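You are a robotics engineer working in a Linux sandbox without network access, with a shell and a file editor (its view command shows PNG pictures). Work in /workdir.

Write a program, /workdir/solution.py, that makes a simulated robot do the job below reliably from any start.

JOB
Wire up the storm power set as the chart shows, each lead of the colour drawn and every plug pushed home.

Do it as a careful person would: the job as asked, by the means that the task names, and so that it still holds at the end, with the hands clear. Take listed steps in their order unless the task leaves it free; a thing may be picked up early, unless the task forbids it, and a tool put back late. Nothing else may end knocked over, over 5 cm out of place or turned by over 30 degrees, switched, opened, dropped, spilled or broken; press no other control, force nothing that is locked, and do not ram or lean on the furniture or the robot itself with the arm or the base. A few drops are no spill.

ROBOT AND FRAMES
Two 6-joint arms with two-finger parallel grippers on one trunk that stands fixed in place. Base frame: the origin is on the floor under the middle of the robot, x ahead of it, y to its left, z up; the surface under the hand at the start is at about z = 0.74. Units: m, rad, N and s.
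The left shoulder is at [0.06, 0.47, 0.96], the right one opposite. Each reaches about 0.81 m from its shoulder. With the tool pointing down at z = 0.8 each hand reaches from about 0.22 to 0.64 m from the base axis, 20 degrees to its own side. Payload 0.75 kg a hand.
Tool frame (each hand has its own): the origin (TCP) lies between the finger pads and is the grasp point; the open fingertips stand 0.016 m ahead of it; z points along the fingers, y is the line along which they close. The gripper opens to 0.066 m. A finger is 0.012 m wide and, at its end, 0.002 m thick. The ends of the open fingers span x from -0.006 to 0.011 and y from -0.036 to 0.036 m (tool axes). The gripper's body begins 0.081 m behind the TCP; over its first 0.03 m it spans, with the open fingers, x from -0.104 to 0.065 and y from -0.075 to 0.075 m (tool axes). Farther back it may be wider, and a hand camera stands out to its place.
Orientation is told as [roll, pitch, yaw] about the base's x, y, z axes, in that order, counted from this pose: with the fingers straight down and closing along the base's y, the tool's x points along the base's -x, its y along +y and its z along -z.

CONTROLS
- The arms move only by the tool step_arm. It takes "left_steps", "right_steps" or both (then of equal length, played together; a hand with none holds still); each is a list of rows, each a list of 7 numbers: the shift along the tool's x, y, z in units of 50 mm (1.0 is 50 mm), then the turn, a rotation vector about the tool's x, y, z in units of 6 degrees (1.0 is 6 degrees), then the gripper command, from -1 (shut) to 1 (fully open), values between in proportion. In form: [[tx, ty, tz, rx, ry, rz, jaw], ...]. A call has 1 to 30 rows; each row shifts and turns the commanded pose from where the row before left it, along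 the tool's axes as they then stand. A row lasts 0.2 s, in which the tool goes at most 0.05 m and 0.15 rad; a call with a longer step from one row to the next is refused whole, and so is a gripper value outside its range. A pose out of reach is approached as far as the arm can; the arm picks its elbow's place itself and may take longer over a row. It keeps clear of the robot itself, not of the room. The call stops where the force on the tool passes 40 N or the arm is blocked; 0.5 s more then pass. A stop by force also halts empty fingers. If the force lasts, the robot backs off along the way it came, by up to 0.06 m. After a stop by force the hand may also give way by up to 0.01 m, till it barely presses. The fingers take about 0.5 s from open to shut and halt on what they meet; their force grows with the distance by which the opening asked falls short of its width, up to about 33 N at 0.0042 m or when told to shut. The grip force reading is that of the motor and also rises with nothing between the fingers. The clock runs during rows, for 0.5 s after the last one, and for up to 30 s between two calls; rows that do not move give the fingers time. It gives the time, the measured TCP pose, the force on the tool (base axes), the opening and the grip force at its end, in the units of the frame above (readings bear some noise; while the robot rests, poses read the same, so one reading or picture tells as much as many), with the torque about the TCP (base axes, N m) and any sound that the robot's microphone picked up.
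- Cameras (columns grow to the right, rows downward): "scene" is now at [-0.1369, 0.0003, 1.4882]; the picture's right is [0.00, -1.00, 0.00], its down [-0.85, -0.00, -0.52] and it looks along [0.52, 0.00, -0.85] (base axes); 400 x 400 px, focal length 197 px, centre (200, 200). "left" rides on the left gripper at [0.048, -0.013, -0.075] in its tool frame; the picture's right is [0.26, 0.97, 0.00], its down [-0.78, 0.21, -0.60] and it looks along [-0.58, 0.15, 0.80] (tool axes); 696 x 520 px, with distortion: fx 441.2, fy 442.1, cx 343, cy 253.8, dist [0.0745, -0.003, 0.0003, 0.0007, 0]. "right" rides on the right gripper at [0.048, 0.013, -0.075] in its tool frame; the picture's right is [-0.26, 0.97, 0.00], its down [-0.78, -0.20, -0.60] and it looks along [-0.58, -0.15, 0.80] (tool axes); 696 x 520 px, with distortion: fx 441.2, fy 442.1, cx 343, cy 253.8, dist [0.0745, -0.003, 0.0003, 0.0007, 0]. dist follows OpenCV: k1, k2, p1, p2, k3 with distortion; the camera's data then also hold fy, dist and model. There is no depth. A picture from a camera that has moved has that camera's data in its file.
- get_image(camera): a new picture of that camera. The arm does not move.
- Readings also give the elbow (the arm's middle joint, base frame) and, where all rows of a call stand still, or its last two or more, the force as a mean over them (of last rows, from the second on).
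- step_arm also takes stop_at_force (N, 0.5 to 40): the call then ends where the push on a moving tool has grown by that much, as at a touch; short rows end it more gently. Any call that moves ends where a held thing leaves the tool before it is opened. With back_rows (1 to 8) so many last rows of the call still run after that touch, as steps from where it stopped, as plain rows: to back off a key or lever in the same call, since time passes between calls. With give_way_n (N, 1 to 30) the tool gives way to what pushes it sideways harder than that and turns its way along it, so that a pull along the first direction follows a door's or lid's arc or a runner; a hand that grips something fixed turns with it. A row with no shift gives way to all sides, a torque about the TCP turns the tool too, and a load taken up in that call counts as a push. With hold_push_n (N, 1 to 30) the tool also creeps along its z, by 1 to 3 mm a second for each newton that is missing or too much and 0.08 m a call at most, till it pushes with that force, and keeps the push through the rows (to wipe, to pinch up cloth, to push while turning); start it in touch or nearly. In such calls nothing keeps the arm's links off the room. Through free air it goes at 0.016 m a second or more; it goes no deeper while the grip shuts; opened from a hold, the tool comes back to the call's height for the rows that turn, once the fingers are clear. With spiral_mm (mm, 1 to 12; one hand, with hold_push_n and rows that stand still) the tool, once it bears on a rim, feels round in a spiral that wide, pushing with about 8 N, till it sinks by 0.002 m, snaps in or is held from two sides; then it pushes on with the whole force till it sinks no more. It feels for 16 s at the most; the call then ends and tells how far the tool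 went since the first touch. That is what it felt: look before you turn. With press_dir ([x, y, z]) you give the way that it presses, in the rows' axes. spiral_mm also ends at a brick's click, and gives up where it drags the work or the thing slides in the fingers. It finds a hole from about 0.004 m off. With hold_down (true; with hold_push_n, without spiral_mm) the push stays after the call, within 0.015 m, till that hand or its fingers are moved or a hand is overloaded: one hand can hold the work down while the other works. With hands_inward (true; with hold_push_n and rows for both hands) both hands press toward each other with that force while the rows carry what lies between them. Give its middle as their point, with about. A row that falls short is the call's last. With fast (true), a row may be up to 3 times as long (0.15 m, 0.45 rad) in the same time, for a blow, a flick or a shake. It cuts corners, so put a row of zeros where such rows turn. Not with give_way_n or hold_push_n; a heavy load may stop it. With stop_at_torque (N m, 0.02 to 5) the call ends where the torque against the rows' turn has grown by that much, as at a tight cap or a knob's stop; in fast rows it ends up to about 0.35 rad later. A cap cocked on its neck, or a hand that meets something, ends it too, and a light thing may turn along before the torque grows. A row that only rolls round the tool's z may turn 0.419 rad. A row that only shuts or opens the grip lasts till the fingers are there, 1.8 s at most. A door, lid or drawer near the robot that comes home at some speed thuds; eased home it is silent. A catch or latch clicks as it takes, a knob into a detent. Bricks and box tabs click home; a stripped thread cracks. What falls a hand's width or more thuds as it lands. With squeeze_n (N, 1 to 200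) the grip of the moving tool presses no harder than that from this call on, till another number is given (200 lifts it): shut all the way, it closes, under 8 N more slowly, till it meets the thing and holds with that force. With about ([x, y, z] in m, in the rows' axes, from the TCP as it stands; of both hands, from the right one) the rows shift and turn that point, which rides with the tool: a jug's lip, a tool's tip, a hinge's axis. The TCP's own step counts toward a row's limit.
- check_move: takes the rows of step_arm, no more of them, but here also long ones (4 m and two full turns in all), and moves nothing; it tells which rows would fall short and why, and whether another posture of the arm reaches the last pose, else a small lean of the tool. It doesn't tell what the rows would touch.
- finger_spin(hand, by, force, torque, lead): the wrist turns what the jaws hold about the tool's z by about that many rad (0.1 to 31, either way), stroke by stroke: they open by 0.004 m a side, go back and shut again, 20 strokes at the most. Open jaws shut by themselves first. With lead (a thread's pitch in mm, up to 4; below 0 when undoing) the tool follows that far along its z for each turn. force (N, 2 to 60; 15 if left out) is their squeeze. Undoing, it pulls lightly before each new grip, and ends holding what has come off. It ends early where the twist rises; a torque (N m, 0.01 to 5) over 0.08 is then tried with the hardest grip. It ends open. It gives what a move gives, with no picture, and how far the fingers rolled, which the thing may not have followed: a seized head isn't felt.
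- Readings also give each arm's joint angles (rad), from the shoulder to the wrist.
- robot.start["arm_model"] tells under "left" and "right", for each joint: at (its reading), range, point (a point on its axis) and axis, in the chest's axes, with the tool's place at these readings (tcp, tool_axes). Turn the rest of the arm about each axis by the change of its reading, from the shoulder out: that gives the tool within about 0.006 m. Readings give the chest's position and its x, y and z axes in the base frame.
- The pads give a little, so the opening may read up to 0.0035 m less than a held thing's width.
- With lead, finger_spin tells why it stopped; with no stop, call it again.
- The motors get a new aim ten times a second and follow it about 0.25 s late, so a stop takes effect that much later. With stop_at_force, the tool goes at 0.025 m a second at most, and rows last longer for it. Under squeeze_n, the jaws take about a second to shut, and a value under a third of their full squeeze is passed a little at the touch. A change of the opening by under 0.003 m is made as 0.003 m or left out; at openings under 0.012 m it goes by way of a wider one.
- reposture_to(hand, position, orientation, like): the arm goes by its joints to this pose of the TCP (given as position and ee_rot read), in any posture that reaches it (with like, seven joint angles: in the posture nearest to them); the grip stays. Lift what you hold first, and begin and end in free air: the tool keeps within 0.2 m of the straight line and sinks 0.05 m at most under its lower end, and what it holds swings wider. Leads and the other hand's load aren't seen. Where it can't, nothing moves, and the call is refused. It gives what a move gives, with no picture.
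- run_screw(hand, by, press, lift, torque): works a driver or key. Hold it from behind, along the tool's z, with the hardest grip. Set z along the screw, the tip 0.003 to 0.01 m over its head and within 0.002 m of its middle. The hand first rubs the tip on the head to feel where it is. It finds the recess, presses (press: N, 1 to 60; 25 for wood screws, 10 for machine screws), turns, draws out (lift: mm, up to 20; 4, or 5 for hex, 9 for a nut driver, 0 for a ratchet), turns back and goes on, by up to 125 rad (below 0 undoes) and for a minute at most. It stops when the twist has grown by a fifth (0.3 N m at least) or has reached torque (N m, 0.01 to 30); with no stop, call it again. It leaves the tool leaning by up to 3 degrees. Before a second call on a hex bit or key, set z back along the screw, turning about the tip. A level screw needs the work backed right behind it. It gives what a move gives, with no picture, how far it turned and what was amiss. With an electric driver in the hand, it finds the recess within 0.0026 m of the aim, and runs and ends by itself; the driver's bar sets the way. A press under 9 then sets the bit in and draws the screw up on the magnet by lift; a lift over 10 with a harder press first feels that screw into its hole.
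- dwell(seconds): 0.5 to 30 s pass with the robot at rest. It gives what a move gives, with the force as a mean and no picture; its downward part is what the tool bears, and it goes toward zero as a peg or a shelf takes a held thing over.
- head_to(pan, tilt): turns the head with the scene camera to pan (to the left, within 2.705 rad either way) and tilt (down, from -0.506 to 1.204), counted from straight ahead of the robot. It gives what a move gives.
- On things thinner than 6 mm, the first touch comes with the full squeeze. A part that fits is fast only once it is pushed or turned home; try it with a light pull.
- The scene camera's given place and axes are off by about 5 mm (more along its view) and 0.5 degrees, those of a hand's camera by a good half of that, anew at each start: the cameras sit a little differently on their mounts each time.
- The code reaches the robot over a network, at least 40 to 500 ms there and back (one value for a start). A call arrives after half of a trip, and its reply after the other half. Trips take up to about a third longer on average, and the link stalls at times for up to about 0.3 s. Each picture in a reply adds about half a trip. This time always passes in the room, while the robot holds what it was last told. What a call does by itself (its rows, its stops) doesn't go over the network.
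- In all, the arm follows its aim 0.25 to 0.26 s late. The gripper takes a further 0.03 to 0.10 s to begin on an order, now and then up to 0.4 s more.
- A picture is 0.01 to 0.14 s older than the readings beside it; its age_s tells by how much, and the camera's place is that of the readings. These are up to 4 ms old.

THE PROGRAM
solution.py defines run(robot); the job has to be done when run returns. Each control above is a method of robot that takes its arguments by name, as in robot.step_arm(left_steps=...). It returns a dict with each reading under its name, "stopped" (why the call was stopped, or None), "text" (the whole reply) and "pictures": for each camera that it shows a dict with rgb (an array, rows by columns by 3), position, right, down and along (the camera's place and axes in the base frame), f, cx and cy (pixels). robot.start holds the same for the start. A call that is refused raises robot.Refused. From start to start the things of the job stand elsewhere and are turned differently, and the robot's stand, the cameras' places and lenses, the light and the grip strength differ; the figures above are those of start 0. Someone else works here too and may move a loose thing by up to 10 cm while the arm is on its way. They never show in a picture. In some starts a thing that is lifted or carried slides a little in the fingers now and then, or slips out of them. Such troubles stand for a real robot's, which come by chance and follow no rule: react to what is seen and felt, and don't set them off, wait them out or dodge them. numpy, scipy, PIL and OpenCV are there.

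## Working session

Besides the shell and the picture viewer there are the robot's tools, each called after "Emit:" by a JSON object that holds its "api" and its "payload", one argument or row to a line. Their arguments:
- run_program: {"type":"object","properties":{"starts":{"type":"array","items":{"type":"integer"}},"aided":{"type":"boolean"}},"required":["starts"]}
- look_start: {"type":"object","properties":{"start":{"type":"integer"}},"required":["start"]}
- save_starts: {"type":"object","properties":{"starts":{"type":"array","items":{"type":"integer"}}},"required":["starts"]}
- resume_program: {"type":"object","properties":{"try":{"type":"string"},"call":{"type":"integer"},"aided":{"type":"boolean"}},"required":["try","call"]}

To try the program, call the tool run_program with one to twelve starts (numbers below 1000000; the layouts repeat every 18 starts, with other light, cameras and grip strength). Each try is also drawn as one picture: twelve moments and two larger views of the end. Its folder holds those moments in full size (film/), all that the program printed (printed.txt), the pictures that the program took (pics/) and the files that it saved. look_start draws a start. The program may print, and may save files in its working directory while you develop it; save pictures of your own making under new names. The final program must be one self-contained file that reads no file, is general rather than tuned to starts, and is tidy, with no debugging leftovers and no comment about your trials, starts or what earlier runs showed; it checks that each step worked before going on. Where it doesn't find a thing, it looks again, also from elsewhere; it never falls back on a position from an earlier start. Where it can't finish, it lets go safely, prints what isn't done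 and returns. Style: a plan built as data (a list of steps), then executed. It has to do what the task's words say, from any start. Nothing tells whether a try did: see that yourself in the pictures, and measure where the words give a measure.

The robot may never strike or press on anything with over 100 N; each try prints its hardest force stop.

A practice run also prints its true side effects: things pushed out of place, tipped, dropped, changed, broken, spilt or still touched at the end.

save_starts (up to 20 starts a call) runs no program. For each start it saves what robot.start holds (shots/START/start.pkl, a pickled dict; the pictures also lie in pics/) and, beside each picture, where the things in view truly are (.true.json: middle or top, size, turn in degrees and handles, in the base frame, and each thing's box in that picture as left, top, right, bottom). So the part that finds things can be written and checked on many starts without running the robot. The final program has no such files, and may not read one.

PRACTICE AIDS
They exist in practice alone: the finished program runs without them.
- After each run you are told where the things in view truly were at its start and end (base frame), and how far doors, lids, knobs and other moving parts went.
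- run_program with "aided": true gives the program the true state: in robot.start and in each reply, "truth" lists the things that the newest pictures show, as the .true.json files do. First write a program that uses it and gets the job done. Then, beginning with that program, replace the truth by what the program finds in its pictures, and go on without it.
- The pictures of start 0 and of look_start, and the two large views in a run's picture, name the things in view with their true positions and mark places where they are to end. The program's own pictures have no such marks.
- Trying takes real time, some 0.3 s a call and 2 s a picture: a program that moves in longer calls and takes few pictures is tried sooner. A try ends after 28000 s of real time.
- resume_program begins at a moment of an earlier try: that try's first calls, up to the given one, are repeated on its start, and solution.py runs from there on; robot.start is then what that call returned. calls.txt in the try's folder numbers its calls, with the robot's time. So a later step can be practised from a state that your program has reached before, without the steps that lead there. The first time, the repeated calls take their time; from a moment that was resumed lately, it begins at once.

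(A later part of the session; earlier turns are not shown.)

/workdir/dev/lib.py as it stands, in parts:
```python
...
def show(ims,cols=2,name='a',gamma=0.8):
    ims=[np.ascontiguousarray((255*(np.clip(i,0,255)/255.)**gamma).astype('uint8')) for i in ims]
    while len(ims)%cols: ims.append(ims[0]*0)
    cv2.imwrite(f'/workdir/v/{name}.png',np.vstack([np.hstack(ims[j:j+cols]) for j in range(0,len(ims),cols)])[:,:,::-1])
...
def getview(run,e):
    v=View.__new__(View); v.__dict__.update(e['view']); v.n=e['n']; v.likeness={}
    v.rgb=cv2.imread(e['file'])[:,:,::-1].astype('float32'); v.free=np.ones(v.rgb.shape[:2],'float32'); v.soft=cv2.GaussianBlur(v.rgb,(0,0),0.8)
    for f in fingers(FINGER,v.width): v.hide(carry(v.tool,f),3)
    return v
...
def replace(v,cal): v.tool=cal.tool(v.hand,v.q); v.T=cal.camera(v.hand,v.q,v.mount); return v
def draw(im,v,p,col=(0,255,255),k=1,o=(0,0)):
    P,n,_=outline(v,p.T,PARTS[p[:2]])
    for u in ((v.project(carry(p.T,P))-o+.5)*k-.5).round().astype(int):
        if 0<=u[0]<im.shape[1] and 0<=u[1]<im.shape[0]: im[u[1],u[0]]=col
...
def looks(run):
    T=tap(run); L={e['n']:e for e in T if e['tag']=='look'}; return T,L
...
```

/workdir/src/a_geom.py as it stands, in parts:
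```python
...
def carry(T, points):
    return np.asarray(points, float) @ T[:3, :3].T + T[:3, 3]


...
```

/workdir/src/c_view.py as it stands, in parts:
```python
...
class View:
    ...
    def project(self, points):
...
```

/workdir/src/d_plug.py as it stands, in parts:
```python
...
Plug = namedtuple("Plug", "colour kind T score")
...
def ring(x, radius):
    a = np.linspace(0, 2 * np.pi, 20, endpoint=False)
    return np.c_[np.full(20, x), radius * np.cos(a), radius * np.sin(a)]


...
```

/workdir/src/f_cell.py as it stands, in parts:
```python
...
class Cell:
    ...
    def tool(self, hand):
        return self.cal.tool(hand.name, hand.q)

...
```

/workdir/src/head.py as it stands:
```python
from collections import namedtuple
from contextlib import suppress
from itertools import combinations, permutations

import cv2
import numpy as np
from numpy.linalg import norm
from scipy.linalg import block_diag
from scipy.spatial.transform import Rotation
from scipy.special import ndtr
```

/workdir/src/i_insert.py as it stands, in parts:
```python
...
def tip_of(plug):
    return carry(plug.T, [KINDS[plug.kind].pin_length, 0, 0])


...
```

Emit:
{"api": "run_program", "payload": {
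  "starts": [0,3,8,10,12,16],
  "aided": true
}}

```text
start 0: the program ran to its end; ended at 1490 s after 937 calls; force stops 10, the hardest at 46 N; side effects: none; picture: runs/024_start0/film.png
truly, at the start (base frame, m): red lead middle [0.294, 0.379, 0.742]; red plug middle [0.364, 0.257, 0.746], turned -160.0 degrees; red plug middle [0.319, 0.241, 0.746], turned -160.0 degrees; green lead middle [0.433, -0.106, 0.746]; green plug middle [0.434, 0.009, 0.746], turned -13.0 degrees; green plug middle [0.481, -0.002, 0.746], turned -13.0 degrees; black lead middle [0.476, 0.289, 0.742]; black plug middle [0.473, 0.145, 0.746], turned 159.0 degrees; black plug middle [0.428, 0.163, 0.746], turned 159.0 degrees; red lead middle [0.52, -0.404, 0.742]; red plug middle [0.479, -0.285, 0.746], turned 30.0 degrees; red plug middle [0.521, -0.26, 0.746], turned 30.0 degrees; white lead middle [0.4, -0.034, 0.742]; white plug middle [0.463, -0.133, 0.746], turned -159.0 degrees; white plug middle [0.418, -0.15, 0.746], turned -160.0 degrees; black lead middle [0.352, -0.366, 0.742]
truly, at the end (base frame, m): red lead middle [0.425, 0.254, 0.754]; red plug middle [0.533, 0.1, 0.78], turned -90.0 degrees; green lead middle [0.464, -0.125, 0.775]; black lead middle [0.453, 0.248, 0.759]; black plug middle [0.534, 0.06, 0.78], turned -90.0 degrees; red lead middle [0.33, -0.242, 0.742]; red plug middle [0.448, -0.363, 0.746], turned -110.0 degrees; white lead middle [0.435, 0.12, 0.766]; white plug middle [0.53, 0.215, 0.781], turned -90.0 degrees; white plug middle [0.53, 0.02, 0.78], turned -90.0 degrees; black lead middle [0.444, -0.246, 0.762]
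connect: the fingers didn't close on the red plug alone
missing: {'battery +', 'BAT+'}

start 3: the program ran to its end; ended at 856 s after 499 calls; force stops 0; side effects: none; picture: runs/024_start3/film.png
truly, at the start (base frame, m): red lead middle [0.242, 0.313, 0.742]; red plug middle [0.297, 0.185, 0.746], turned -167.0 degrees; red plug middle [0.25, 0.174, 0.746], turned -167.0 degrees; green lead middle [0.286, -0.044, 0.742]; black lead middle [0.331, 0.303, 0.742]; black plug middle [0.39, 0.175, 0.746], turned -165.0 degrees; black plug middle [0.343, 0.163, 0.746], turned -165.0 degrees; red lead middle [0.461, -0.455, 0.742]; red plug middle [0.46, -0.312, 0.746], turned 29.0 degrees; white lead middle [0.404, -0.037, 0.742]; white plug middle [0.449, -0.146, 0.746], turned -169.0 degrees; white plug middle [0.402, -0.154, 0.746], turned -169.0 degrees; black lead middle [0.328, -0.44, 0.742]; black plug middle [0.289, -0.306, 0.746], turned 6.0 degrees; black plug middle [0.337, -0.3, 0.746], turned 6.0 degrees; wiring chart middle [0.723, 0.01, 0.918], turned -97.0 degrees
truly, at the end (base frame, m): red lead middle [0.375, 0.202, 0.758]; red plug middle [0.484, 0.05, 0.78], turned -91.0 degrees; green lead middle [0.377, -0.168, 0.761]; black lead middle [0.386, 0.192, 0.758]; black plug middle [0.484, 0.01, 0.78], turned -91.0 degrees; red lead middle [0.384, -0.287, 0.758]; white lead middle [0.424, 0.072, 0.766]; white plug middle [0.481, 0.165, 0.78], turned -90.0 degrees; white plug middle [0.48, -0.03, 0.781], turned -91.0 degrees; black lead middle [0.374, -0.304, 0.761]
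missing: set()

start 8: the program ran to its end; ended at 1536 s after 997 calls; force stops 8, the hardest at 44 N; side effects: none; picture: runs/024_start8/film.png
truly, at the start (base frame, m): red lead middle [0.363, 0.342, 0.742]; red plug middle [0.322, 0.208, 0.746], turned 153.0 degrees; red plug middle [0.279, 0.229, 0.746], turned 153.0 degrees; green lead middle [0.316, 0.024, 0.742]; green plug middle [0.329, 0.141, 0.746], turned 5.0 degrees; black lead middle [0.446, 0.295, 0.742]; black plug middle [0.433, 0.155, 0.746], turned 157.0 degrees; black plug middle [0.388, 0.173, 0.746], turned 157.0 degrees; red lead middle [0.336, -0.36, 0.743]; red plug middle [0.397, -0.231, 0.746], turned -32.0 degrees; red plug middle [0.433, -0.263, 0.746], turned -31.0 degrees; white lead middle [0.407, 0.031, 0.742]; white plug middle [0.438, -0.082, 0.746], turned -176.0 degrees; white plug middle [0.39, -0.085, 0.746], turned -177.0 degrees; black lead middle [0.289, -0.42, 0.743]; black plug middle [0.281, -0.283, 0.746], turned -6.0 degrees
truly, at the end (base frame, m): red lead middle [0.403, 0.204, 0.765]; red plug middle [0.484, 0.05, 0.78], turned -89.0 degrees; green lead middle [0.44, -0.12, 0.775]; black lead middle [0.419, 0.127, 0.772]; black plug middle [0.484, 0.01, 0.78], turned -90.0 degrees; red lead middle [0.383, -0.27, 0.762]; red plug middle [0.483, -0.11, 0.78], turned -90.0 degrees; white lead middle [0.432, 0.08, 0.763]; white plug middle [0.481, 0.165, 0.78], turned 100.0 degrees; white plug middle [0.48, -0.03, 0.78], turned -90.0 degrees; black lead middle [0.26, -0.38, 0.742]
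connect: the black plug isn't where it was
missing: {'BAT-', 'battery -'}

start 10: the program ran to its end; ended at 1137 s after 735 calls; force stops 4, the hardest at 40 N; side effects: none; picture: runs/024_start10/film.png
truly, at the start (base frame, m): red lead middle [0.321, 0.278, 0.743]; red plug middle [0.295, 0.143, 0.746], turned 168.0 degrees; red plug middle [0.253, 0.155, 0.746], turned 159.0 degrees; green lead middle [0.325, -0.072, 0.742]; green plug middle [0.266, 0.029, 0.746], turned 19.0 degrees; green plug middle [0.311, 0.045, 0.746], turned 19.0 degrees; black lead middle [0.373, 0.226, 0.743]; black plug middle [0.414, 0.094, 0.746], turned -173.0 degrees; black plug middle [0.368, 0.085, 0.747], turned -175.0 degrees; red lead middle [0.361, -0.386, 0.743]; red plug middle [0.406, -0.254, 0.746], turned -26.0 degrees; red plug middle [0.449, -0.276, 0.746], turned -28.0 degrees; white lead middle [0.366, 0.021, 0.743]; white plug middle [0.388, -0.095, 0.746], turned 179.0 degrees; white plug middle [0.339, -0.093, 0.747], turned 179.0 degrees; black lead middle [0.28, -0.498, 0.743]
truly, at the end (base frame, m): red lead middle [0.425, 0.175, 0.771]; red plug middle [0.484, 0.0, 0.78], turned -90.0 degrees; green lead middle [0.45, -0.091, 0.772]; black lead middle [0.379, 0.115, 0.754]; black plug middle [0.484, -0.04, 0.78], turned -91.0 degrees; red lead middle [0.43, -0.322, 0.767]; red plug middle [0.483, -0.465, 0.78], turned -90.0 degrees; white lead middle [0.428, 0.003, 0.759]; white plug middle [0.48, 0.115, 0.78], turned -89.0 degrees; white plug middle [0.48, -0.08, 0.78], turned -90.0 degrees; black lead middle [0.418, -0.35, 0.772]; black plug middle [0.484, -0.505, 0.78], turned -90.0 degrees
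missing: set()

start 12: the program ran to its end; ended at 2250 s after 1273 calls; force stops 12, the hardest at 47 N; side effects: st lead black2 a on the floor; st lead black2 b on the floor; picture: runs/024_start12/film.png
truly, at the start (base frame, m): red lead middle [0.288, 0.216, 0.742]; red plug middle [0.343, 0.087, 0.746], turned -167.0 degrees; green lead middle [0.365, -0.155, 0.742]; green plug middle [0.358, -0.038, 0.746], turned 15.0 degrees; black lead middle [0.367, 0.248, 0.742]; black plug middle [0.461, 0.144, 0.746], turned -147.0 degrees; black plug middle [0.421, 0.118, 0.746], turned -148.0 degrees; red lead middle [0.435, -0.474, 0.742]; red plug middle [0.409, -0.336, 0.746], turned 1.0 degrees; red plug middle [0.457, -0.335, 0.746], turned 1.0 degrees; white lead middle [0.436, -0.106, 0.742]; white plug middle [0.482, -0.214, 0.746], turned -169.0 degrees; white plug middle [0.435, -0.223, 0.746], turned -169.0 degrees; black lead middle [0.306, -0.394, 0.742]; black plug middle [0.291, -0.255, 0.746], turned -4.0 degrees; black plug middle [0.339, -0.258, 0.746], turned -4.0 degrees
truly, at the end (base frame, m): red lead middle [0.429, 0.158, 0.756]; red plug middle [0.534, 0.0, 0.78], turned -90.0 degrees; green lead middle [0.427, -0.219, 0.761]; green plug middle [0.531, -0.12, 0.78], turned -90.0 degrees; black lead middle [0.455, 0.107, 0.76]; black plug middle [0.534, -0.04, 0.78], turned -90.0 degrees; red lead middle [0.316, -0.434, 0.744]; red plug middle [0.438, -0.331, 0.747], turned -57.0 degrees; white lead middle [0.474, 0.031, 0.779]; white plug middle [0.53, 0.115, 0.78], turned 172.0 degrees; white plug middle [0.53, -0.08, 0.78], turned -91.0 degrees
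connect: the right arm stopped: stopped in row 2 (right hand): the force on the tool passed its limit at 40 N (the readings are from after the stop); the commanded pose is now the measured one
connect: the black plug isn't where it was
missing: {'BAT+', 'BAT-', 'battery -', 'battery +'}

start 16: the program ran to its end; ended at 1298 s after 713 calls; force stops 5, the hardest at 43 N; side effects: none; picture: runs/024_start16/film.png
truly, at the start (base frame, m): red lead middle [0.267, 0.188, 0.74]; red plug middle [0.35, 0.075, 0.746], turned -153.0 degrees; green lead middle [0.344, -0.21, 0.742]; green plug middle [0.321, -0.095, 0.746], turned 0.0 degrees; green plug middle [0.369, -0.095, 0.746], turned 0.0 degrees; black lead middle [0.497, 0.237, 0.742]; black plug middle [0.512, 0.095, 0.746], turned 165.0 degrees; black plug middle [0.466, 0.107, 0.746], turned 165.0 degrees; red lead middle [0.519, -0.378, 0.742]; red plug middle [0.479, -0.252, 0.746], turned 22.0 degrees; red plug middle [0.524, -0.234, 0.746], turned 22.0 degrees; white lead middle [0.482, 0.001, 0.742]; white plug middle [0.479, -0.116, 0.746], turned 166.0 degrees; white plug middle [0.432, -0.105, 0.746], turned 166.0 degrees; black lead middle [0.317, -0.458, 0.742]; black plug middle [0.314, -0.318, 0.746], turned -9.0 degrees
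truly, at the end (base frame, m): red lead middle [0.455, 0.203, 0.757]; green plug middle [0.531, -0.12, 0.78], turned -90.0 degrees; black lead middle [0.434, 0.14, 0.771]; black plug middle [0.531, -0.04, 0.78], turned -91.0 degrees; red lead middle [0.429, -0.317, 0.761]; red plug middle [0.534, -0.465, 0.78], turned -90.0 degrees; white lead middle [0.428, 0.026, 0.757]; white plug middle [0.53, 0.115, 0.779], turned -89.0 degrees; white plug middle [0.53, -0.08, 0.78], turned -90.0 degrees; black lead middle [0.444, -0.353, 0.762]; black plug middle [0.534, -0.505, 0.78], turned -90.0 degrees
connect: the red plug isn't where it was
missing: {'SUN+'}
```

```bash
cd /workdir/runs; for s in 0 3 8 10 12 16; do echo "--- $s: inserted $(grep -c '  seated' 024_start$s/log.txt) missed $(grep -c MISSED 024_start$s/log.txt) troubles $(grep -c TROUBLE 024_start$s/log.txt) relays $(grep -c 'lay down' 024_start$s/log.txt) heard: $(grep HEARD 024_start$s/log.txt | tr '\n' ' ')"; done; grep -v "^\[[0-9]*\]   \(at\|held\|socket\|push\|enter\|for\)\|down \[ *-\?[0-9]*\.[0-9]* .*\] \[" 024_start3/log.txt | cut -c1-160
```

```text
--- 0: inserted 10 missed 17 troubles 20 relays 13 heard: 
--- 3: inserted 12 missed 7 troubles 4 relays 3 heard: [354] HEARD pop 
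--- 8: inserted 10 missed 26 troubles 22 relays 10 heard: 
--- 10: inserted 12 missed 17 troubles 12 relays 5 heard: [405] HEARD pop 
--- 12: inserted 8 missed 34 troubles 29 relays 17 heard: [733] HEARD thud, thud 
--- 16: inserted 11 missed 8 troubles 18 relays 5 heard: [323] HEARD thud 
[0] ##### find_devices [] 0.0
[4] ##### calibrate ['left'] 4.3
[14] ##### survey ['left'] 24.2
[20] ##### calibrate ['right'] 43.0
[31] ##### survey ['right'] 68.7
[39] ##### connect [Lead(colour='black', ends=('SUN-', 'solar -'))] 99.1
[39] choose [('0.85 0.0', 'banana', array([-108.,  223.]), 'solar -'), ('0.86 0.0', 'banana', array([-154.,  210.]), 'SUN-')]
[39] ===== solar -
[42] near left [0.35 0.   0.  ] banana 0.90 moved 5 turn 0.00 [-107.86  228.54  -33.28] -75.0
[46] width 11.9 ['banana']
[63]   seated solar - ('0.40', array([-2.28,  1.23,  6.63]), array([ 1., -7.,  0.]))
[63] choose [('0.86 0.0', 'banana', array([-154.,  210.]), 'SUN-')]
[63] ===== SUN-
[65] near left [0.35 0.   0.  ] banana 0.87 moved 7 turn 0.01 [-154.46  217.04  -33.43] -75.0
[69] width 11.9 ['banana']
[81]   MISSED SUN-
[91]   MISSED SUN-
[101]   MISSED SUN-
[108] TROUBLE out of the left arm's reach
[109] lay down [-110.    80.   -33.5] 0.0 (0.35, 0, 0.0)
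[115] choose [('0.80 0.0', 'banana', array([-110.,   80.]), 'SUN-')]
[115] ===== SUN-
[117] near left [0.35 0.   0.  ] banana 0.79 moved 11 turn 0.64 [-102.97   71.37  -31.99] -36.0
[119] near left [0.35 0.   0.  ] banana 0.92 moved 1 turn 0.00 [-102.72   71.32  -33.33] -36.0
[123] width 11.9 ['banana']
[141]   seated SUN- ('0.50', array([-1.14,  1.28,  7.33]), array([ 1., -6.,  0.]))
[141] ##### connect [Lead(colour='white', ends=('LAMP', 'lamp'))] 246.5
[141] choose [('0.88 0.0', 'usb', array([ -93., -104.]), 'LAMP'), ('0.94 4.0', 'barrel', array([-47., -95.]), 'lamp')]
[141] ===== LAMP
[144] near right [0.35 0.   0.  ] usb 0.86 moved 4 turn 0.02 [ -91.2  -107.18  -33.14] -80.0
[148] width 14.9 ['usb']
[167]   seated LAMP ('0.83', array([-0.34,  0.25,  1.26]), array([5., 0., 1.]))
[167] choose [('0.94 4.0', 'barrel', array([-47., -95.]), 'lamp')]
[167] ===== lamp
[167] direct inf relay 2.63
[169] near right [0.2 0.  0. ] barrel 0.87 moved 1 turn 0.07 [-45.71 -94.93 -33.95] -75.0
[173] width 11.9 ['barrel']
[175] lay down [-150.    -0.   -33.5] -75.0 (0.2, 0, 0.0)
[181] ===== lamp
[184] near left [0.57 0.   0.  ] barrel 0.96 moved 26 turn 0.63 [-160.52  -23.39  -32.21] -111.0
[186] near left [0.57 0.   0.  ] barrel 0.93 moved 3 turn 0.00 [-160.06  -20.73  -31.02] -111.0
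[190] width 11.9 ['barrel']
[208]   seated lamp ('0.87', array([-2.15,  0.23,  1.43]), array([-3.,  2., -0.]))
[208] ##### connect [Lead(colour='red', ends=('BAT+', 'battery +'))] 364.7
[208] choose [('0.95 3.4', 'banana', array([ -33., -264.]), 'battery +'), ('0.95 0.5', 'banana', array([ -75., -287.]), 'BAT+')]
[208] ===== battery +
[208] direct 3.44 relay 3.15
[211] near right [0.6  0.2  3.14] banana 0.91 moved 1 turn 0.00 [ -32.86 -263.65  -32.81] 120.0
[217] width 11.9 ['banana']
[218] lay down [-110.  -200.   -33.5] 120.0 (0.6, 0, 3.141592653589793)
[224] ===== battery +
[227] near right [0.27 0.   0.  ] banana 0.86 moved 4 turn 0.17 [-109.07 -203.54  -31.93] 130.0
[231] width 11.9 ['banana']
[249]   seated battery + ('0.72', array([0.3 , 0.64, 1.16]), array([ 1.,  1., -0.]))
[249] choose [('0.95 0.5', 'banana', array([ -75., -287.]), 'BAT+')]
[249] ===== BAT+
[251] near right [0.12 0.   0.  ] banana 0.82 moved 34 turn 0.17 [-108.41 -278.9   -33.78] 110.0
[253] near right [0.35 0.   0.  ] banana 0.91 moved 2 turn 0.01 [-108.18 -279.93  -32.46] 109.0
[257] width 11.9 ['banana']
[274]   seated BAT+ ('0.69', array([-0.49,  0.65,  0.79]), array([ 1., -0.,  0.]))
[274] ##### connect [Lead(colour='green', ends=('FAN', 'fan'))] 483.5
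[274] choose [('0.89 0.6', 'barrel', array([-210.,  119.]), 'fan'), ('0.85 0.6', 'barrel', array([-255.,  114.]), 'FAN')]
[274] ===== fan
[276] near right [0.64 0.   0.  ] barrel 0.86 moved 5 turn 0.01 [-207.64  123.13  -34.48] 101.0
[280] width 11.9 ['barrel']
[299]   seated fan ('0.78', array([ 0.28, -0.05, -0.09]), array([-1.,  2.,  1.]))
[299] choose [('0.85 0.6', 'barrel', array([-255.,  114.]), 'FAN')]
[299] ===== FAN
[301] TROUBLE the green plug isn't where it was
[304] search ('FAN', 'fan') 0 0 ['0.85']
[304] choose [('0.85 0.0', 'barrel', array([-237.,   43.]), 'FAN')]
[304] ===== FAN
[307] near right [0.35 0.   0.  ] barrel 0.93 moved 2 turn 0.01 [-238.58   42.07  -33.41] 104.0
[311] width 11.9 ['barrel']
[328]   seated FAN ('0.79', array([ 0.48,  0.48, -0.17]), array([ 1., -2.,  2.]))
[328] ##### connect [Lead(colour='red', ends=('SUN+', 'solar +'))] 580.2
[328] choose [('0.95 0.3', 'banana', array([-200.,  233.]), 'solar +'), ('0.95 0.9', 'banana', array([-247.,  222.]), 'SUN+')]
[328] ===== solar +
[331] near left [0.27 0.   0.  ] banana 0.88 moved 24 turn 0.10 [-178.15  224.42  -32.01] -71.0
[333] near left [0.27 0.   0.  ] banana 0.91 moved 1 turn 0.00 [-177.49  224.37  -32.52] -71.0
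[337] width 11.9 ['banana']
[353]   MISSED solar +
[354] HEARD pop
[368]   seated solar + ('0.54', array([-1.5 ,  0.98,  6.02]), array([ 3., -9., -0.]))
[368] choose [('0.95 0.9', 'banana', array([-247.,  222.]), 'SUN+')]
[368] ===== SUN+
[370] near left [ 0.2 -0.2  0. ] banana 0.80 moved 4 turn 0.00 [-247.05  225.69  -32.51] -77.0
[376] width 11.9 ['banana']
[393]   seated SUN+ ('0.71', array([-0.16,  1.42,  0.23]), array([-1., -0., -0.]))
[393] ##### connect [Lead(colour='black', ends=('BAT-', 'battery -'))] 675.1
[393] choose [('0.88 0.2', 'banana', array([-158., -253.]), 'battery -'), ('0.93 0.0', 'banana', array([-206., -258.]), 'BAT-')]
[393] ===== battery -
[396] near right [0.27 0.   0.  ] banana 0.55 moved 9 turn 0.04 [-156.77 -259.43  -27.42] 98.0
[400] width 11.6 ['banana']
[416]   MISSED battery -
[430]   MISSED battery -
[440]   MISSED battery -
[455]   seated battery - ('0.52', array([-0.18,  0.6 ,  7.05]), array([-4., -3., -0.]))
[455] choose [('0.93 0.0', 'banana', array([-206., -258.]), 'BAT-')]
[455] ===== BAT-
[457] TROUBLE the black plug isn't where it was
[457] choose [('0.60 0.0', 'banana', array([-207.,  141.]), 'BAT-')]
[457] ===== BAT-
[459] TROUBLE the black plug isn't where it was
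[461] search ('BAT-', 'battery -') 0 0 ['0.94']
[461] choose [('0.94 0.2', 'banana', array([-172., -260.]), 'BAT-')]
[461] ===== BAT-
[463] near right [0.35 0.1  0.  ] banana 0.72 moved 1 turn 0.01 [-170.76 -260.68  -33.73] 59.0
[467] width 11.9 ['banana']
[485]   seated BAT- ('0.42', array([0.51, 1.09, 5.51]), array([-5., -8.,  2.]))
[485] ##### inspect ['right'] 824.1
[487] inspect battery + ('0.71', array([-0.55,  0.3 ,  1.04]), array([0., 0., 0.]))
[487] inspect battery - ('0.38', array([-3.47,  2.82,  9.92]), array([-2., -7.,  2.]))
[489] inspect fan ('0.64', array([ 1.  ,  2.19, -1.67]), array([5., 2., 4.]))
[491] inspect FAN ('0.59', array([-0.36,  1.23,  0.38]), array([ 4., -1.,  2.]))
[491] inspect BAT+ ('0.69', array([-1.62,  0.48,  0.92]), array([-0., -0.,  1.]))
[491] inspect BAT- ('0.46', array([-3.  ,  3.76,  8.47]), array([-8., -9.,  4.]))
[491] ##### inspect ['left'] 835.3
[494] inspect solar + ('0.55', array([-4.06, -1.49,  8.16]), array([ 5., -6., -2.]))
[494] inspect solar - ('0.35', array([-0.68,  0.96,  4.03]), array([-2., -6., -0.]))
[496] inspect lamp ('0.86', array([-1.  ,  0.53, -0.31]), array([-5.,  1., -1.]))
[498] inspect SUN+ ('0.66', array([-0.57,  0.44,  1.15]), array([-7., -1., -1.]))
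[498] inspect SUN- ('0.46', array([-0.44,  1.3 ,  6.43]), array([ 1., -6.,  0.]))
[498] inspect LAMP ('0.81', array([-0.59,  0.95,  0.99]), array([ 5., -0., -1.]))
[498] ##### use ['right'] 848.7
```

View /workdir/runs/024_start3/film.png

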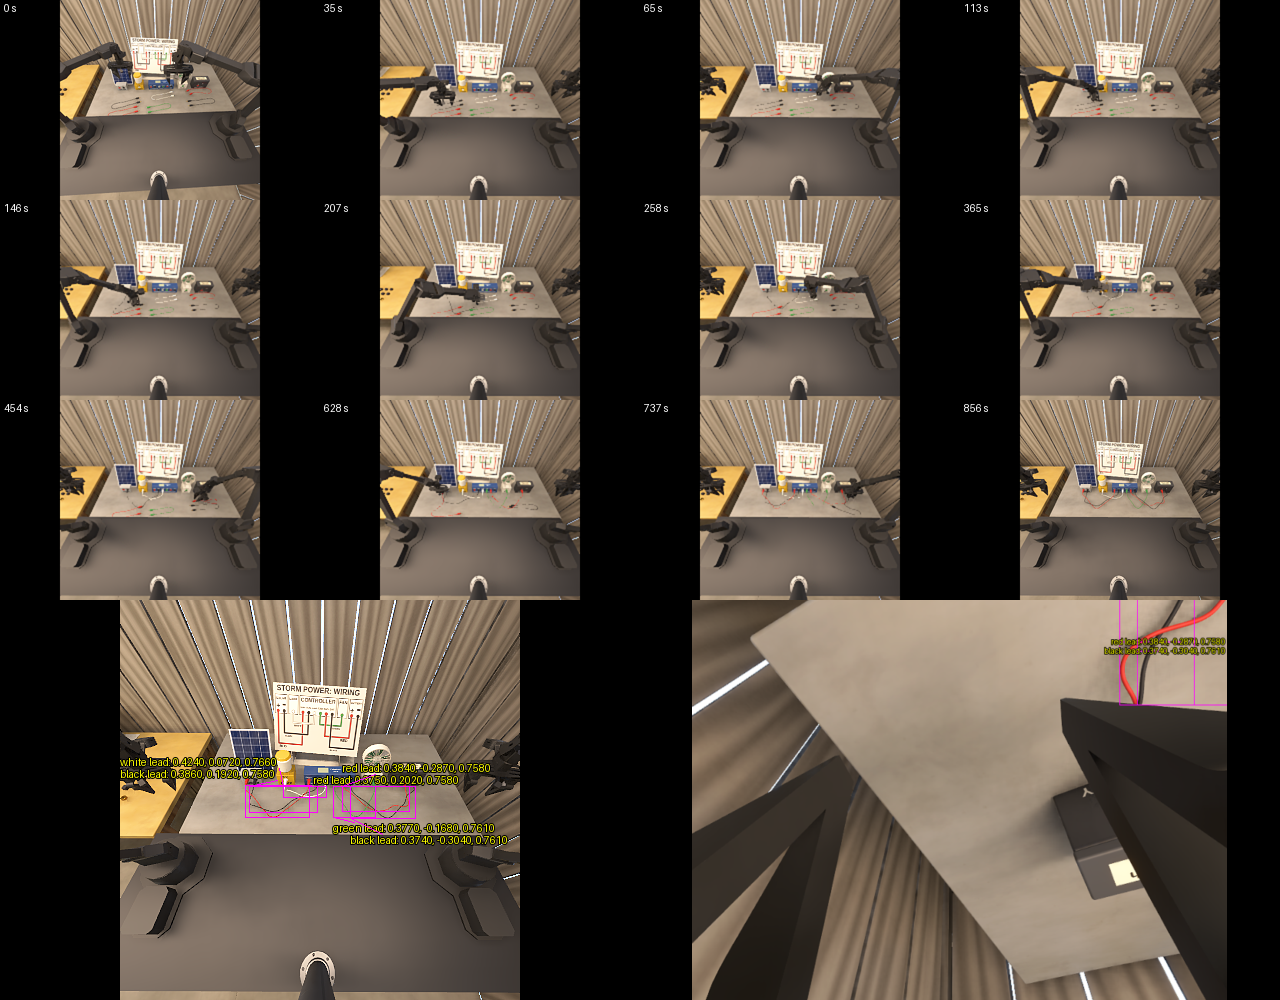

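```bash
cd /workdir/runs; cat 024_start*/log.txt | grep MISSED | sed 's/.*MISSED //' | sort | uniq -c; cat 024_start*/log.txt | grep TROUBLE | sed 's/.*TROUBLE //' | cut -c1-90 | sed 's/row [0-9]*/row/' | sort | uniq -c | sort -rn; awk -F'[][]' '$2>=69 && $2<=108' 024_start3/log.txt | cut -c1-140
```

```text
     12 BAT+
      1 FAN
      7 LAMP
     20 SUN+
      7 SUN-
     38 battery +
      9 battery -
      3 fan
      8 lamp
      3 solar +
      1 solar -
     33 the right arm stopped: stopped in row (right hand): the force on the tool passed its lim
     23 the black plug isn't where it was
     12 the red plug isn't where it was
      6 the green plug isn't where it was
      5 the white plug isn't where it was
      5 the left arm stopped: stopped in row (left hand): the force on the tool passed its limit
      5 the black plug lies out of reach
      5 out of the left arm's reach
      3 the fingers didn't close on the red plug alone
      2 out of the right arm's reach
      1 the plug doesn't go into lamp
      1 the plug doesn't go into SUN+
      1 the plug doesn't go into LAMP
      1 the left arm stopped: stopped in row (left hand): the held thing left the tool; the comm
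      1 the left arm stopped: stopped in row (left hand): the arm was blocked (hand on something
      1 the fingers didn't close on the green plug alone
[69] width 11.9 ['banana']
[71]   held 0.76 [ 0.13 -0.55  0.92] [ 1.5  -0.81 -0.16] w 11.9
[71]   for SUN- cost 0.00 roll 0.00
[73]   at -42.0 [-40.6    0.49  -0.37] [-4.5  5.5  1.9]
[75]   held 0.73 [ 0.42 -0.31  0.32] [ 1.58 -0.37 -0.22] w 11.9
[75]   socket 0.94 [-0.29 -0.05  0.06] [0.2  0.03 0.1 ]
[75]   at -29.0 [-27.59   2.44  -1.17] [-5.8  7.8  1.3]
[77]   held 0.72 [-0.03  0.21 -1.12] [ 1.61  0.27 -0.23] w 11.9
[77]   socket 0.92 [-0.42  0.2  -0.29] [0.13 0.02 0.07]
[77]   at -16.0 [-14.62  -1.6   -0.78] [-6.4  8.2  0.6]
[78]   at -6.0 [-6.7  -1.09 -0.35] [-6.2  9.2  0.4]
[79]   enter [ 0.34 -3.15 -2.44] [-11.8  10.4   3.2] False
[80]   push 8 [ 1.31 -5.19 -4.14] [ 0.02  1.12 -0.19] [-22.17  11.07   3.21] False
[81]   MISSED SUN-
[83]   at -42.0 [-41.74  -1.83   0.63] [-5.6  7.2  1.6]
[85]   held 0.74 [-0.17  0.17  0.44] [ 1.1  -0.92  0.35] w 11.9
[85]   socket 0.95 [-0.57 -0.09 -0.33] [0.17 0.02 0.08]
[85]   at -29.0 [-28.46   1.14   0.59] [-4.9  6.6  1. ]
[87]   held 0.74 [-0.48 -0.06 -0.12] [1.21 0.62 0.31] w 11.9
[87]   socket 0.92 [-0.31  0.06  0.13] [0.13 0.02 0.07]
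[87]   at -16.0 [-14.79  -1.41  -0.49] [-5.6  8.4  0.6]
[88]   at -6.0 [-6.13 -0.33  0.2 ] [-6.   9.4  0.7]
[89]   enter [ 0.66 -1.87 -1.39] [-18.3  16.5   6.3] False
[90]   push 8 [ 1.14 -2.12 -3.19] [0.57 1.39 0.69] [-27.33  17.62   5.79] False
[91]   MISSED SUN-
[93]   at -42.0 [-42.19   0.06  -1.91] [-6.1  8.1  1. ]
[95]   held 0.77 [-0.65  0.62  4.09] [ 0.74 -6.12  0.87] w 11.9
[95]   socket 0.95 [-0.52  0.04 -0.21] [0.16 0.02 0.08]
[95]   at -29.0 [-30.6   -0.24   3.14] [-5.   7.9  0.1]
[97]   held 0.74 [ 0.23 -0.4   0.1 ] [1.31 0.31 0.77] w 11.9
[97]   socket 0.88 [-0.21  0.05 -0.02] [0.14 0.02 0.09]
[97]   at -16.0 [-15.34   0.66  -1.52] [-4.5  7.2  0. ]
[98]   at -6.0 [-5.89  0.36 -0.94] [-7.3  9.4  0.4]
[99]   enter [ 1.75 -0.9   1.13] [-18.   15.3   5.9] False
[100]   push 8 [ 2.31 -1.1  -2.5 ] [0.75 1.44 0.71] [-22.05  10.46   5.7 ] False
[101]   MISSED SUN-
[103]   at -42.0 [-40.69  -0.16   2.18] [-6.2  8.8  2.1]
[105]   held 0.76 [-1.36 -0.03  4.24] [ 0.32 -7.08  0.84] w 11.9
[105]   socket 0.93 [-0.52  0.04 -0.18] [0.13 0.02 0.08]
[105]   at -29.0 [-29.69  -1.01   6.71] [-5.8  8.4  0.5]
[107]   held 0.77 [-0.3  -0.05  0.2 ] [0.64 0.2  0.78] w 11.9
[107]   socket 0.92 [ 0.01  0.13 -0.47] [0.14 0.03 0.11]
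[107]   at -16.0 [-16.26   0.01   0.88] [-7.8  9.8  0.9]
[108]   at -6.0 [-6.36 -0.37  0.92] [-8.9  9.9  0.3]
[108] TROUBLE out of the left arm's reach
```

```bash
cd /workdir/dev; cat > t39.py <<'E'
import re,sys,glob,numpy as np
np.set_printoptions(precision=1,suppress=True,linewidth=200)
def vec(s): return [np.array([float(x) for x in m.split()]) for m in re.findall(r'\[([-\d\. e+]+)\]',s)]
for f in sorted(glob.glob(f'/workdir/runs/{sys.argv[1]}_start*/log.txt')):
    st=f.split('start')[1].split('/')[0]; k=0; cur=None; out=[]
    for l in open(f):
        n=int(l[1:l.index(']')]); l=l[l.index(']')+1:]
        if l.startswith('   for'): name=l.split('for ')[1].split(' cost')[0]; roll=l.split('roll ')[1].strip(); k=0
        if l.startswith(' near'): hand=l.split()[1][0]; tilt=vec(l)[0][0]
        if l.startswith('   held'): hs=l.split()[1]
        if l.startswith('   at -29'): ss='-'
        if l.startswith('   socket'): ss=l.split()[1]
        if l.startswith('   at -16'): t16=vec(l)[0]
        if l.startswith('   at -6'): t6=vec(l)[0]
        if l.startswith('   enter'): k+=1; cur=[st,n,name,hand,tilt,roll,k,hs,ss,t16[1:],t6,vec(l)[0],[]]
        if l.startswith('   push'): cur[-1].append((l.split()[1],vec(l)[0][0]))
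        if cur and (l.startswith('   seated') or 'MISSED' in l or 'TROUBLE' in l):
            res='ok' if 'seated' in l else 'MISS' if 'MISS' in l else 'TROUBLE'
            if k==1 and (res!='ok' or len(sys.argv)>2): print(*cur[:-1],' '.join('%s:%.0f'%p for p in cur[-1]),res)
            out.append(res[0] if k>1 else ' '+res[0]); cur=None
    print('==',st,''.join(out))
E
python3 t39.py 024
```

```text
0 58 solar - l 0.2 0.00 1 0.73 0.95 [-0.6 -2.2] [-5.8  0.2 -0.9] [ 1.9  0.4 -2. ] 8:9 15:9 21:9 26:10 31:10 MISS
0 144 lamp l 0.57 0.00 1 0.73 0.98 [-1.5 -1.9] [-6.3  0.  -1.3] [ 4.   0.6 -0.3] 8:8 15:8 21:9 26:10 31:10 MISS
0 226 battery + r 0.12 0.00 1 0.79 0.97 [-0.4 -1.2] [-7.2  0.1 -1. ] [ 0.1  0.5 -3.6] 8:5 15:6 21:6 26:7 31:7 MISS
0 268 BAT+ r 0.27 0.00 1 0.77 0.95 [-1.1  0.8] [-6.2 -0.7 -0.8] [-0.1  1.2 -1.1] 8:6 15:7 21:7 26:7 31:8 MISS
0 306 BAT+ r 0.35 0.00 1 0.77 0.95 [0.1 0.4] [-5.3 -0.8 -0.3] [-0.4  1.3 -0.5] 8:5 15:7 21:7 TROUBLE
0 348 BAT+ r 0.35 0.00 1 0.77 0.95 [-0.4  1.1] [-6.2  0.7  0.5] [ 0.7  1.7 -0.6] 8:6 15:7 21:7 26:8 31:8 MISS
0 398 battery + r 0.5 -0.15 1 0.76 0.97 [-0.2 -0.4] [-5.5 -0.2  0.2] [-0.7 -0.1 -3.9] 8:5 15:5 21:5 26:6 31:8 MISS
0 442 battery + r 0.35 0.00 1 0.74 0.97 [ 0.1 -0.5] [-6.   0.1 -1.3] [ 0.1  0.6 -5.2] 8:2 MISS
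0 482 battery + r 0.35 0.00 1 0.76 0.97 [-0.6  0.1] [-7.7 -0.1 -1. ] [ 0.2  0.3 -3.9] 8:5 15:6 21:6 26:6 31:8 MISS
0 615 FAN r 0.35 0.15 1 0.81 0.97 [-0.5 -1.6] [-6.8 -0.2  0.2] [ 1.1  1.5 -0.4] 8:1 MISS
0 651 solar + l 0.27 0.00 1 0.78 0.94 [ 0.6 -0.1] [-6.5 -1.2 -0.5] [ 0.5 -2.1 -2.4] 8:6 15:7 21:8 26:8 TROUBLE
0 704 SUN+ l 0.35 0.00 1 0.73 0.97 [0.7 0. ] [-6.1 -0.7  0.1] [ 1.5 -1.4 -0.7] 8:7 15:9 21:9 26:9 31:9 MISS
0 766 battery - r 0.35 0.00 1 0.59 0.98 [ 0.1 -0.8] [-7.  -0.3 -0.9] [-0.4 -0.3 -4.2] 8:5 15:5 21:5 26:5 TROUBLE
0 796 battery - r 0.35 0.00 1 0.67 0.99 [3.1 2.1] [-5.3  0.3 -0.1] [ 2.2  0.5 -5.4] 8:3 15:3 21:4 26:4 TROUBLE
0 828 battery - r 0.35 0.00 1 0.57 0.98 [-0.2 -1. ] [-6.5  0.5 -1.3] [ 1.8 -0.6 -3.1] 8:11 15:12 21:14 26:14 31:15 MISS
== 0  Mo o Mo o MT M T MM MT MT MMT o Mo T o MMMo T T MMMT o o
10 105 battery + r 0.35 -0.15 1 0.77 0.93 [1.6 1.2] [-6.2  0.8 -0.6] [ 0.7  0.7 -5.5] 8:6 15:7 21:7 26:7 TROUBLE
10 135 battery + r 0.27 0.00 1 0.76 0.92 [-1.3 -0.6] [-6.8 -1.2 -0.7] [ 1.1 -0.1 -4.9] 8:3 15:7 21:7 26:7 31:8 MISS
10 179 battery + r 0.2 0.00 1 0.76 0.91 [ 2.7 -0.9] [-6.1  4.3 -0.3] [-0.   3.6 -5.2] 8:0 MISS
10 265 BAT+ r 0.35 0.00 1 0.70 0.90 [-1.2 -0.8] [-6.6  1.   0.3] [5.1 0.  0.7] 8:10 15:11 21:11 26:12 31:13 MISS
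10 412 LAMP r 0.35 0.00 1 0.69 0.85 [ 1.6 -1.1] [-6.5  0.3 -0.3] [ 4.2 -2.7  0. ] 8:9 15:12 21:15 26:15 31:15 MISS
10 515 LAMP r 0.35 0.00 1 0.88 0.94 [-2.3 -1.9] [-6.7 -0.6 -0.1] [ 2.9  1.5 -1.1] 8:3 15:3 21:3 26:3 31:3 MISS
10 582 SUN+ l 0.35 0.00 1 0.78 0.91 [ 1.  -1.3] [-6.3  0.5 -0.3] [ 0.8 -1.9 -1. ] 8:2 MISS
10 617 battery - r 0.27 0.00 1 0.70 0.90 [-1.4 -1.1] [-6.   1.1 -1.9] [ 2.9  0.8 -4. ] 8:8 15:10 21:10 26:10 31:11 MISS
== 10  o o T MT MMMT o MMMo o o o MMMMMM Mo o Mo MMT o o
12 82 SUN- l 0.35 -0.45 1 0.71 0.90 [ 0.1 -1. ] [-6.3 -0.5 -0.2] [ 0.1 -4.1 -3.5] 8:1 MISS
12 127 SUN- r 0.27 0.15 1 0.70 0.96 [-0.3  0.1] [-6.9 -0.5  0. ] [ 2.   1.4 -2.5] 8:9 15:9 21:10 26:10 31:10 MISS
12 168 solar + l 0.35 0.00 1 0.77 0.95 [ 0.6 -0.2] [-4.8 -2.   0.8] [ 0.9 -2.3 -3.6] 8:7 15:7 21:8 26:9 31:9 MISS
12 204 SUN+ l 0.35 -0.15 1 0.75 0.94 [ 0.5 -0.7] [-6.7 -1.5 -1.4] [-0.  -3.7 -3.5] 8:1 MISS
12 264 SUN+ l 0.43 -0.15 1 0.63 0.94 [-0.1 -0.8] [-5.8 -0.7 -0.2] [-0.4 -2.5 -1.4] 8:1 MISS
12 297 SUN+ l 0.43 -0.15 1 0.58 0.50 [0.1 0.8] [-5.6 -0.2 -1.1] [ 1.9 -1.9 -2.8] 8:6 15:7 21:8 26:8 31:8 MISS
12 341 SUN+ l 0.43 -0.15 1 0.55 0.79 [ 1.6 -6.8] [-1.3  5.3 -0.2] [ 1.7 -0.9 -2.5] 8:3 15:4 21:5 26:5 31:6 MISS
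12 390 SUN+ l 0.43 -0.15 1 0.73 0.93 [ 0.4 -0.9] [-6.3  0.1 -1.4] [ 0.7 -1.1 -0.9] 8:6 15:7 21:7 26:7 TROUBLE
12 422 SUN+ l 0.43 -0.15 1 0.61 0.94 [-0.4 -0.8] [-6.  -0.5  0.1] [ 1.9 -1.4 -1.8] 8:7 15:7 21:8 26:8 31:8 MISS
12 467 SUN+ l 0.43 -0.15 1 0.76 0.96 [ 3.9 -5.4] [-6.6  0.5 -1.7] [ 1.6 -1.3 -2.7] 8:7 15:10 21:10 26:10 31:11 MISS
12 579 battery + r 0.35 0.00 1 0.78 0.97 [ 0.2 -1.1] [-6.4 -0.1 -0.5] [ 0.7  0.1 -6.1] 8:6 15:6 21:7 26:7 31:9 MISS
12 630 battery + r 0.35 0.00 1 0.77 0.96 [ 1.7 -1. ] [-6.7  1.5  0. ] [ 1.8  0.  -2.9] 8:8 15:8 21:9 26:9 31:10 MISS
12 682 BAT+ r 0.35 0.00 1 0.82 0.97 [-0.1 -0.8] [-5.9 -0.1 -0.9] [ 0.4  1.3 -2. ] 8:6 15:7 21:7 26:7 31:8 MISS
12 752 battery + r 0.35 0.00 1 0.79 0.96 [-0.5  0.1] [-6.1 -0.9 -0.2] [ 0.8 -0.1 -4.9] 8:6 15:6 21:7 26:7 31:8 MISS
12 806 battery + r 0.35 0.00 1 0.82 0.96 [1.4 0.1] [-5.8  1.3 -0. ] [ 1.4  0.9 -4.8] 8:7 15:7 21:8 26:9 31:9 MISS
12 862 battery + r 0.27 0.00 1 0.81 0.95 [1.  1.1] [-6.4  0.8  0.1] [ 2.   0.7 -3.2] 8:7 15:8 21:8 26:9 31:9 MISS
12 917 battery + r 0.27 0.00 1 0.82 0.96 [ 1.1 -0.8] [-5.6  1.1 -1.2] [ 0.7  1.2 -5.2] 8:6 15:7 21:7 26:7 31:7 MISS
12 958 battery + r 0.35 0.00 1 0.76 0.95 [ 4.  -0.3] [-5.9  3.7  0.1] [ 0.6  4.2 -5.4] 8:2 MISS
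12 1020 battery + r 0.35 0.00 1 0.81 0.97 [0.7 0.2] [-6.9  0.9 -0. ] [ 0.8  0.6 -4.8] 8:6 15:6 21:6 26:6 31:8 MISS
12 1214 fan r 0.64 0.00 1 0.76 0.94 [0.7 1.6] [-8.   0.  -1.5] [ -6.2   1.9 -10.1] 8:-5 MISS
== 12  o MM Mo Mo MMMM M MT MM T MT Mo o o MM MMT MMMT MMT MMT MM MT MMMT MM Mo o
16 305 lamp l 0.57 0.00 1 0.72 0.99 [2.1 4.8] [-7.7 -0.8 -0.9] [ 1.4 -0.2 -1.6] 8:2 MISS
16 402 battery + r 0.35 0.00 1 0.77 0.97 [ 0.6 -0.7] [-7.  -1.4 -0.6] [ 0.  -1.3 -5.8] 8:1 MISS
16 442 BAT+ r 0.35 0.00 1 0.81 0.97 [ 1.1 -0.6] [-6.1 -0.5 -0.4] [ 0.4  0.7 -1.4] 8:5 15:6 21:7 26:7 TROUBLE
16 474 BAT+ r 0.35 0.00 1 0.83 0.98 [-1.1  0.2] [-4.8 -0.8  0. ] [-0.5  0.9 -0.9] 8:4 15:5 21:5 TROUBLE
16 505 BAT+ r 0.35 0.00 1 0.82 0.97 [-0.9 -0.4] [-6.8  1.   0.4] [-0.1  3.2 -1.9] 8:1 MISS
16 597 fan r 0.64 0.00 1 0.78 0.99 [-0.7  0.6] [-6.1 -0.3  0.4] [ 3.5 -0.3 -0.6] 8:6 15:8 21:8 26:9 31:10 MISS
16 652 battery - r 0.35 0.00 1 0.65 0.99 [ 0.6 -0.9] [-6.3 -0.5 -0.1] [ 5.5 -0.8 -0.6] 8:11 15:12 21:13 26:13 31:14 MISS
== 16  o o o Mo o Mo T T MMMo o MMo Mo o
3 79 SUN- l 0.35 0.00 1 0.72 0.92 [-1.6 -0.8] [-6.7 -1.1 -0.3] [ 0.3 -3.1 -2.4] 8:1 MISS
3 347 solar + l 0.27 0.00 1 0.73 0.95 [ 1.3 -0.6] [-5.7  0.1 -1.3] [ 1.6 -0.3 -3.3] 8:7 15:8 21:8 26:8 31:14 MISS
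3 410 battery - r 0.27 0.00 1 0.67 - [-1.5  0.3] [-6.6  0.9 -1. ] [ 5.9 -0.1 -1. ] 8:11 15:11 21:12 26:13 31:15 MISS
== 3  o MMM o o o o o o o Mo o MMMo o
8 83 SUN- l 0.35 0.00 1 0.70 0.93 [ 0.5 -1.9] [-5.5  1.2 -2.4] [ 0.5 -3.1 -4.6] 8:1 MISS
8 141 lamp l 0.57 0.00 1 0.70 0.99 [-0.4 -1.8] [-7.6 -0.8 -0.3] [ 2.8  0.8 -2. ] 8:8 15:9 21:10 26:11 31:11 MISS
8 263 battery + r 0.27 0.00 1 0.76 0.94 [ 0.8 -1.6] [-5.8 -0.  -0.8] [ 1.7  0.7 -3.6] 8:6 15:7 21:7 26:8 31:8 MISS
8 313 battery + r 0.27 0.00 1 0.76 0.94 [-0.6 -0.5] [-6.6  0.1  0.6] [ 1.6  0.7 -3.2] 8:6 15:6 21:7 26:7 31:7 MISS
8 356 battery + r 0.2 0.00 1 0.74 0.94 [0.5 1. ] [-5.6  0.8  0.2] [ 2.   0.6 -2.9] 8:7 15:8 21:8 26:9 31:9 MISS
8 399 battery + r 0.2 0.00 1 0.75 0.94 [ 2.9 -0.7] [-6.4  2.6 -1.6] [-0.1  1.5 -3.8] 8:1 MISS
8 438 battery + r 0.27 0.00 1 0.77 0.95 [-1.1  0. ] [-7.7  0.6 -0.5] [ 2.3  0.1 -1.6] 8:10 15:10 21:10 26:11 31:11 MISS
8 503 battery + r 0.27 0.00 1 0.73 0.94 [1.1 1.4] [-5.7  1.4  0.8] [ 1.3  0.3 -1.9] 8:7 15:7 21:8 26:8 31:8 MISS
8 595 battery + r 0.2 0.00 1 0.76 0.93 [ 2.1 -1.4] [-5.6  2.2 -0.4] [ 2.   1.  -2.4] 8:8 15:8 21:8 TROUBLE
8 626 battery + r 0.27 0.00 1 0.74 0.95 [1.7 0.2] [-7.   1.4 -0.3] [-0.   1.4 -2.7] 8:2 MISS
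8 744 solar + l 0.35 0.00 1 0.81 0.95 [-0.3  0.4] [-8.4 -0.7 -0.4] [ 3.2 -0.7 -3.9] 8:4 15:5 21:7 26:16 31:18 MISS
8 784 SUN+ l 0.35 0.00 1 0.77 0.95 [-0.9 -0.2] [-6.  -1.1 -0.2] [ 0.7 -2.2 -0.6] 8:2 MISS
== 8  o Mo o MMMMMM o MMT MT MT MT MMMT MMMT o T MT o o o Mo MMMMMM o
```

```bash
cd /workdir/dev; cat > v2.py <<'E'
# v2.py run:n,.. -> for each enter-call n: last line-up look and pushed look, cropped round the tip
from lib import *
ims=[]
def tipcrop(v,c,k=3.2,size=(250,300)):
    o=v.project(c)-np.array(size)/k/2+[0,8]
    im=cv2.warpAffine(v.rgb,np.array([[k,0,(.5-o[0])*k-.5],[0,k,(.5-o[1])*k-.5]]),size,flags=cv2.INTER_CUBIC); return im,o,k
for a in sys.argv[1:]:
    run,ns=a.split(':'); run=run.replace('s','_start'); T,L=looks(run)
    for n in map(int,ns.split(',')):
        e=[e for e in T if e['tag']=='lined' and e['n']<=n][-1]; held=Plug(*e['held'])
        for m in (max(m for m in L if m<=n),min(m for m in L if m>n)):
            v=getview(run,L[m]); p=held._replace(T=v.tool@held.T); im,o,k=tipcrop(v,(tip_of(p)+e['socket'][:3,3])/2)
            if os.environ.get('D','1')=='1':
                draw(im,v,p,k=k,o=o)
                for r in (0.0025,0.01056):
                    for u in ((v.project(carry(e['socket'],ring(0,r)))-o+.5)*k-.5).round().astype(int): cv2.circle(im,tuple(map(int,u)),1,(255,0,255),-1)
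            im=im[::-1,::-1].copy(); cv2.putText(im,'%s %d %s'%(run[9:],m,e['name']),(1,11),0,.42,(255,255,0)); ims.append(im)
show(ims,6,gamma=0.6)
E
rm -f ../v/a.png; python3 v2.py 024s0:226,268,442 024s12:579,682,204 024s16:402,442 024s3:79
```

```text
(no output)
```

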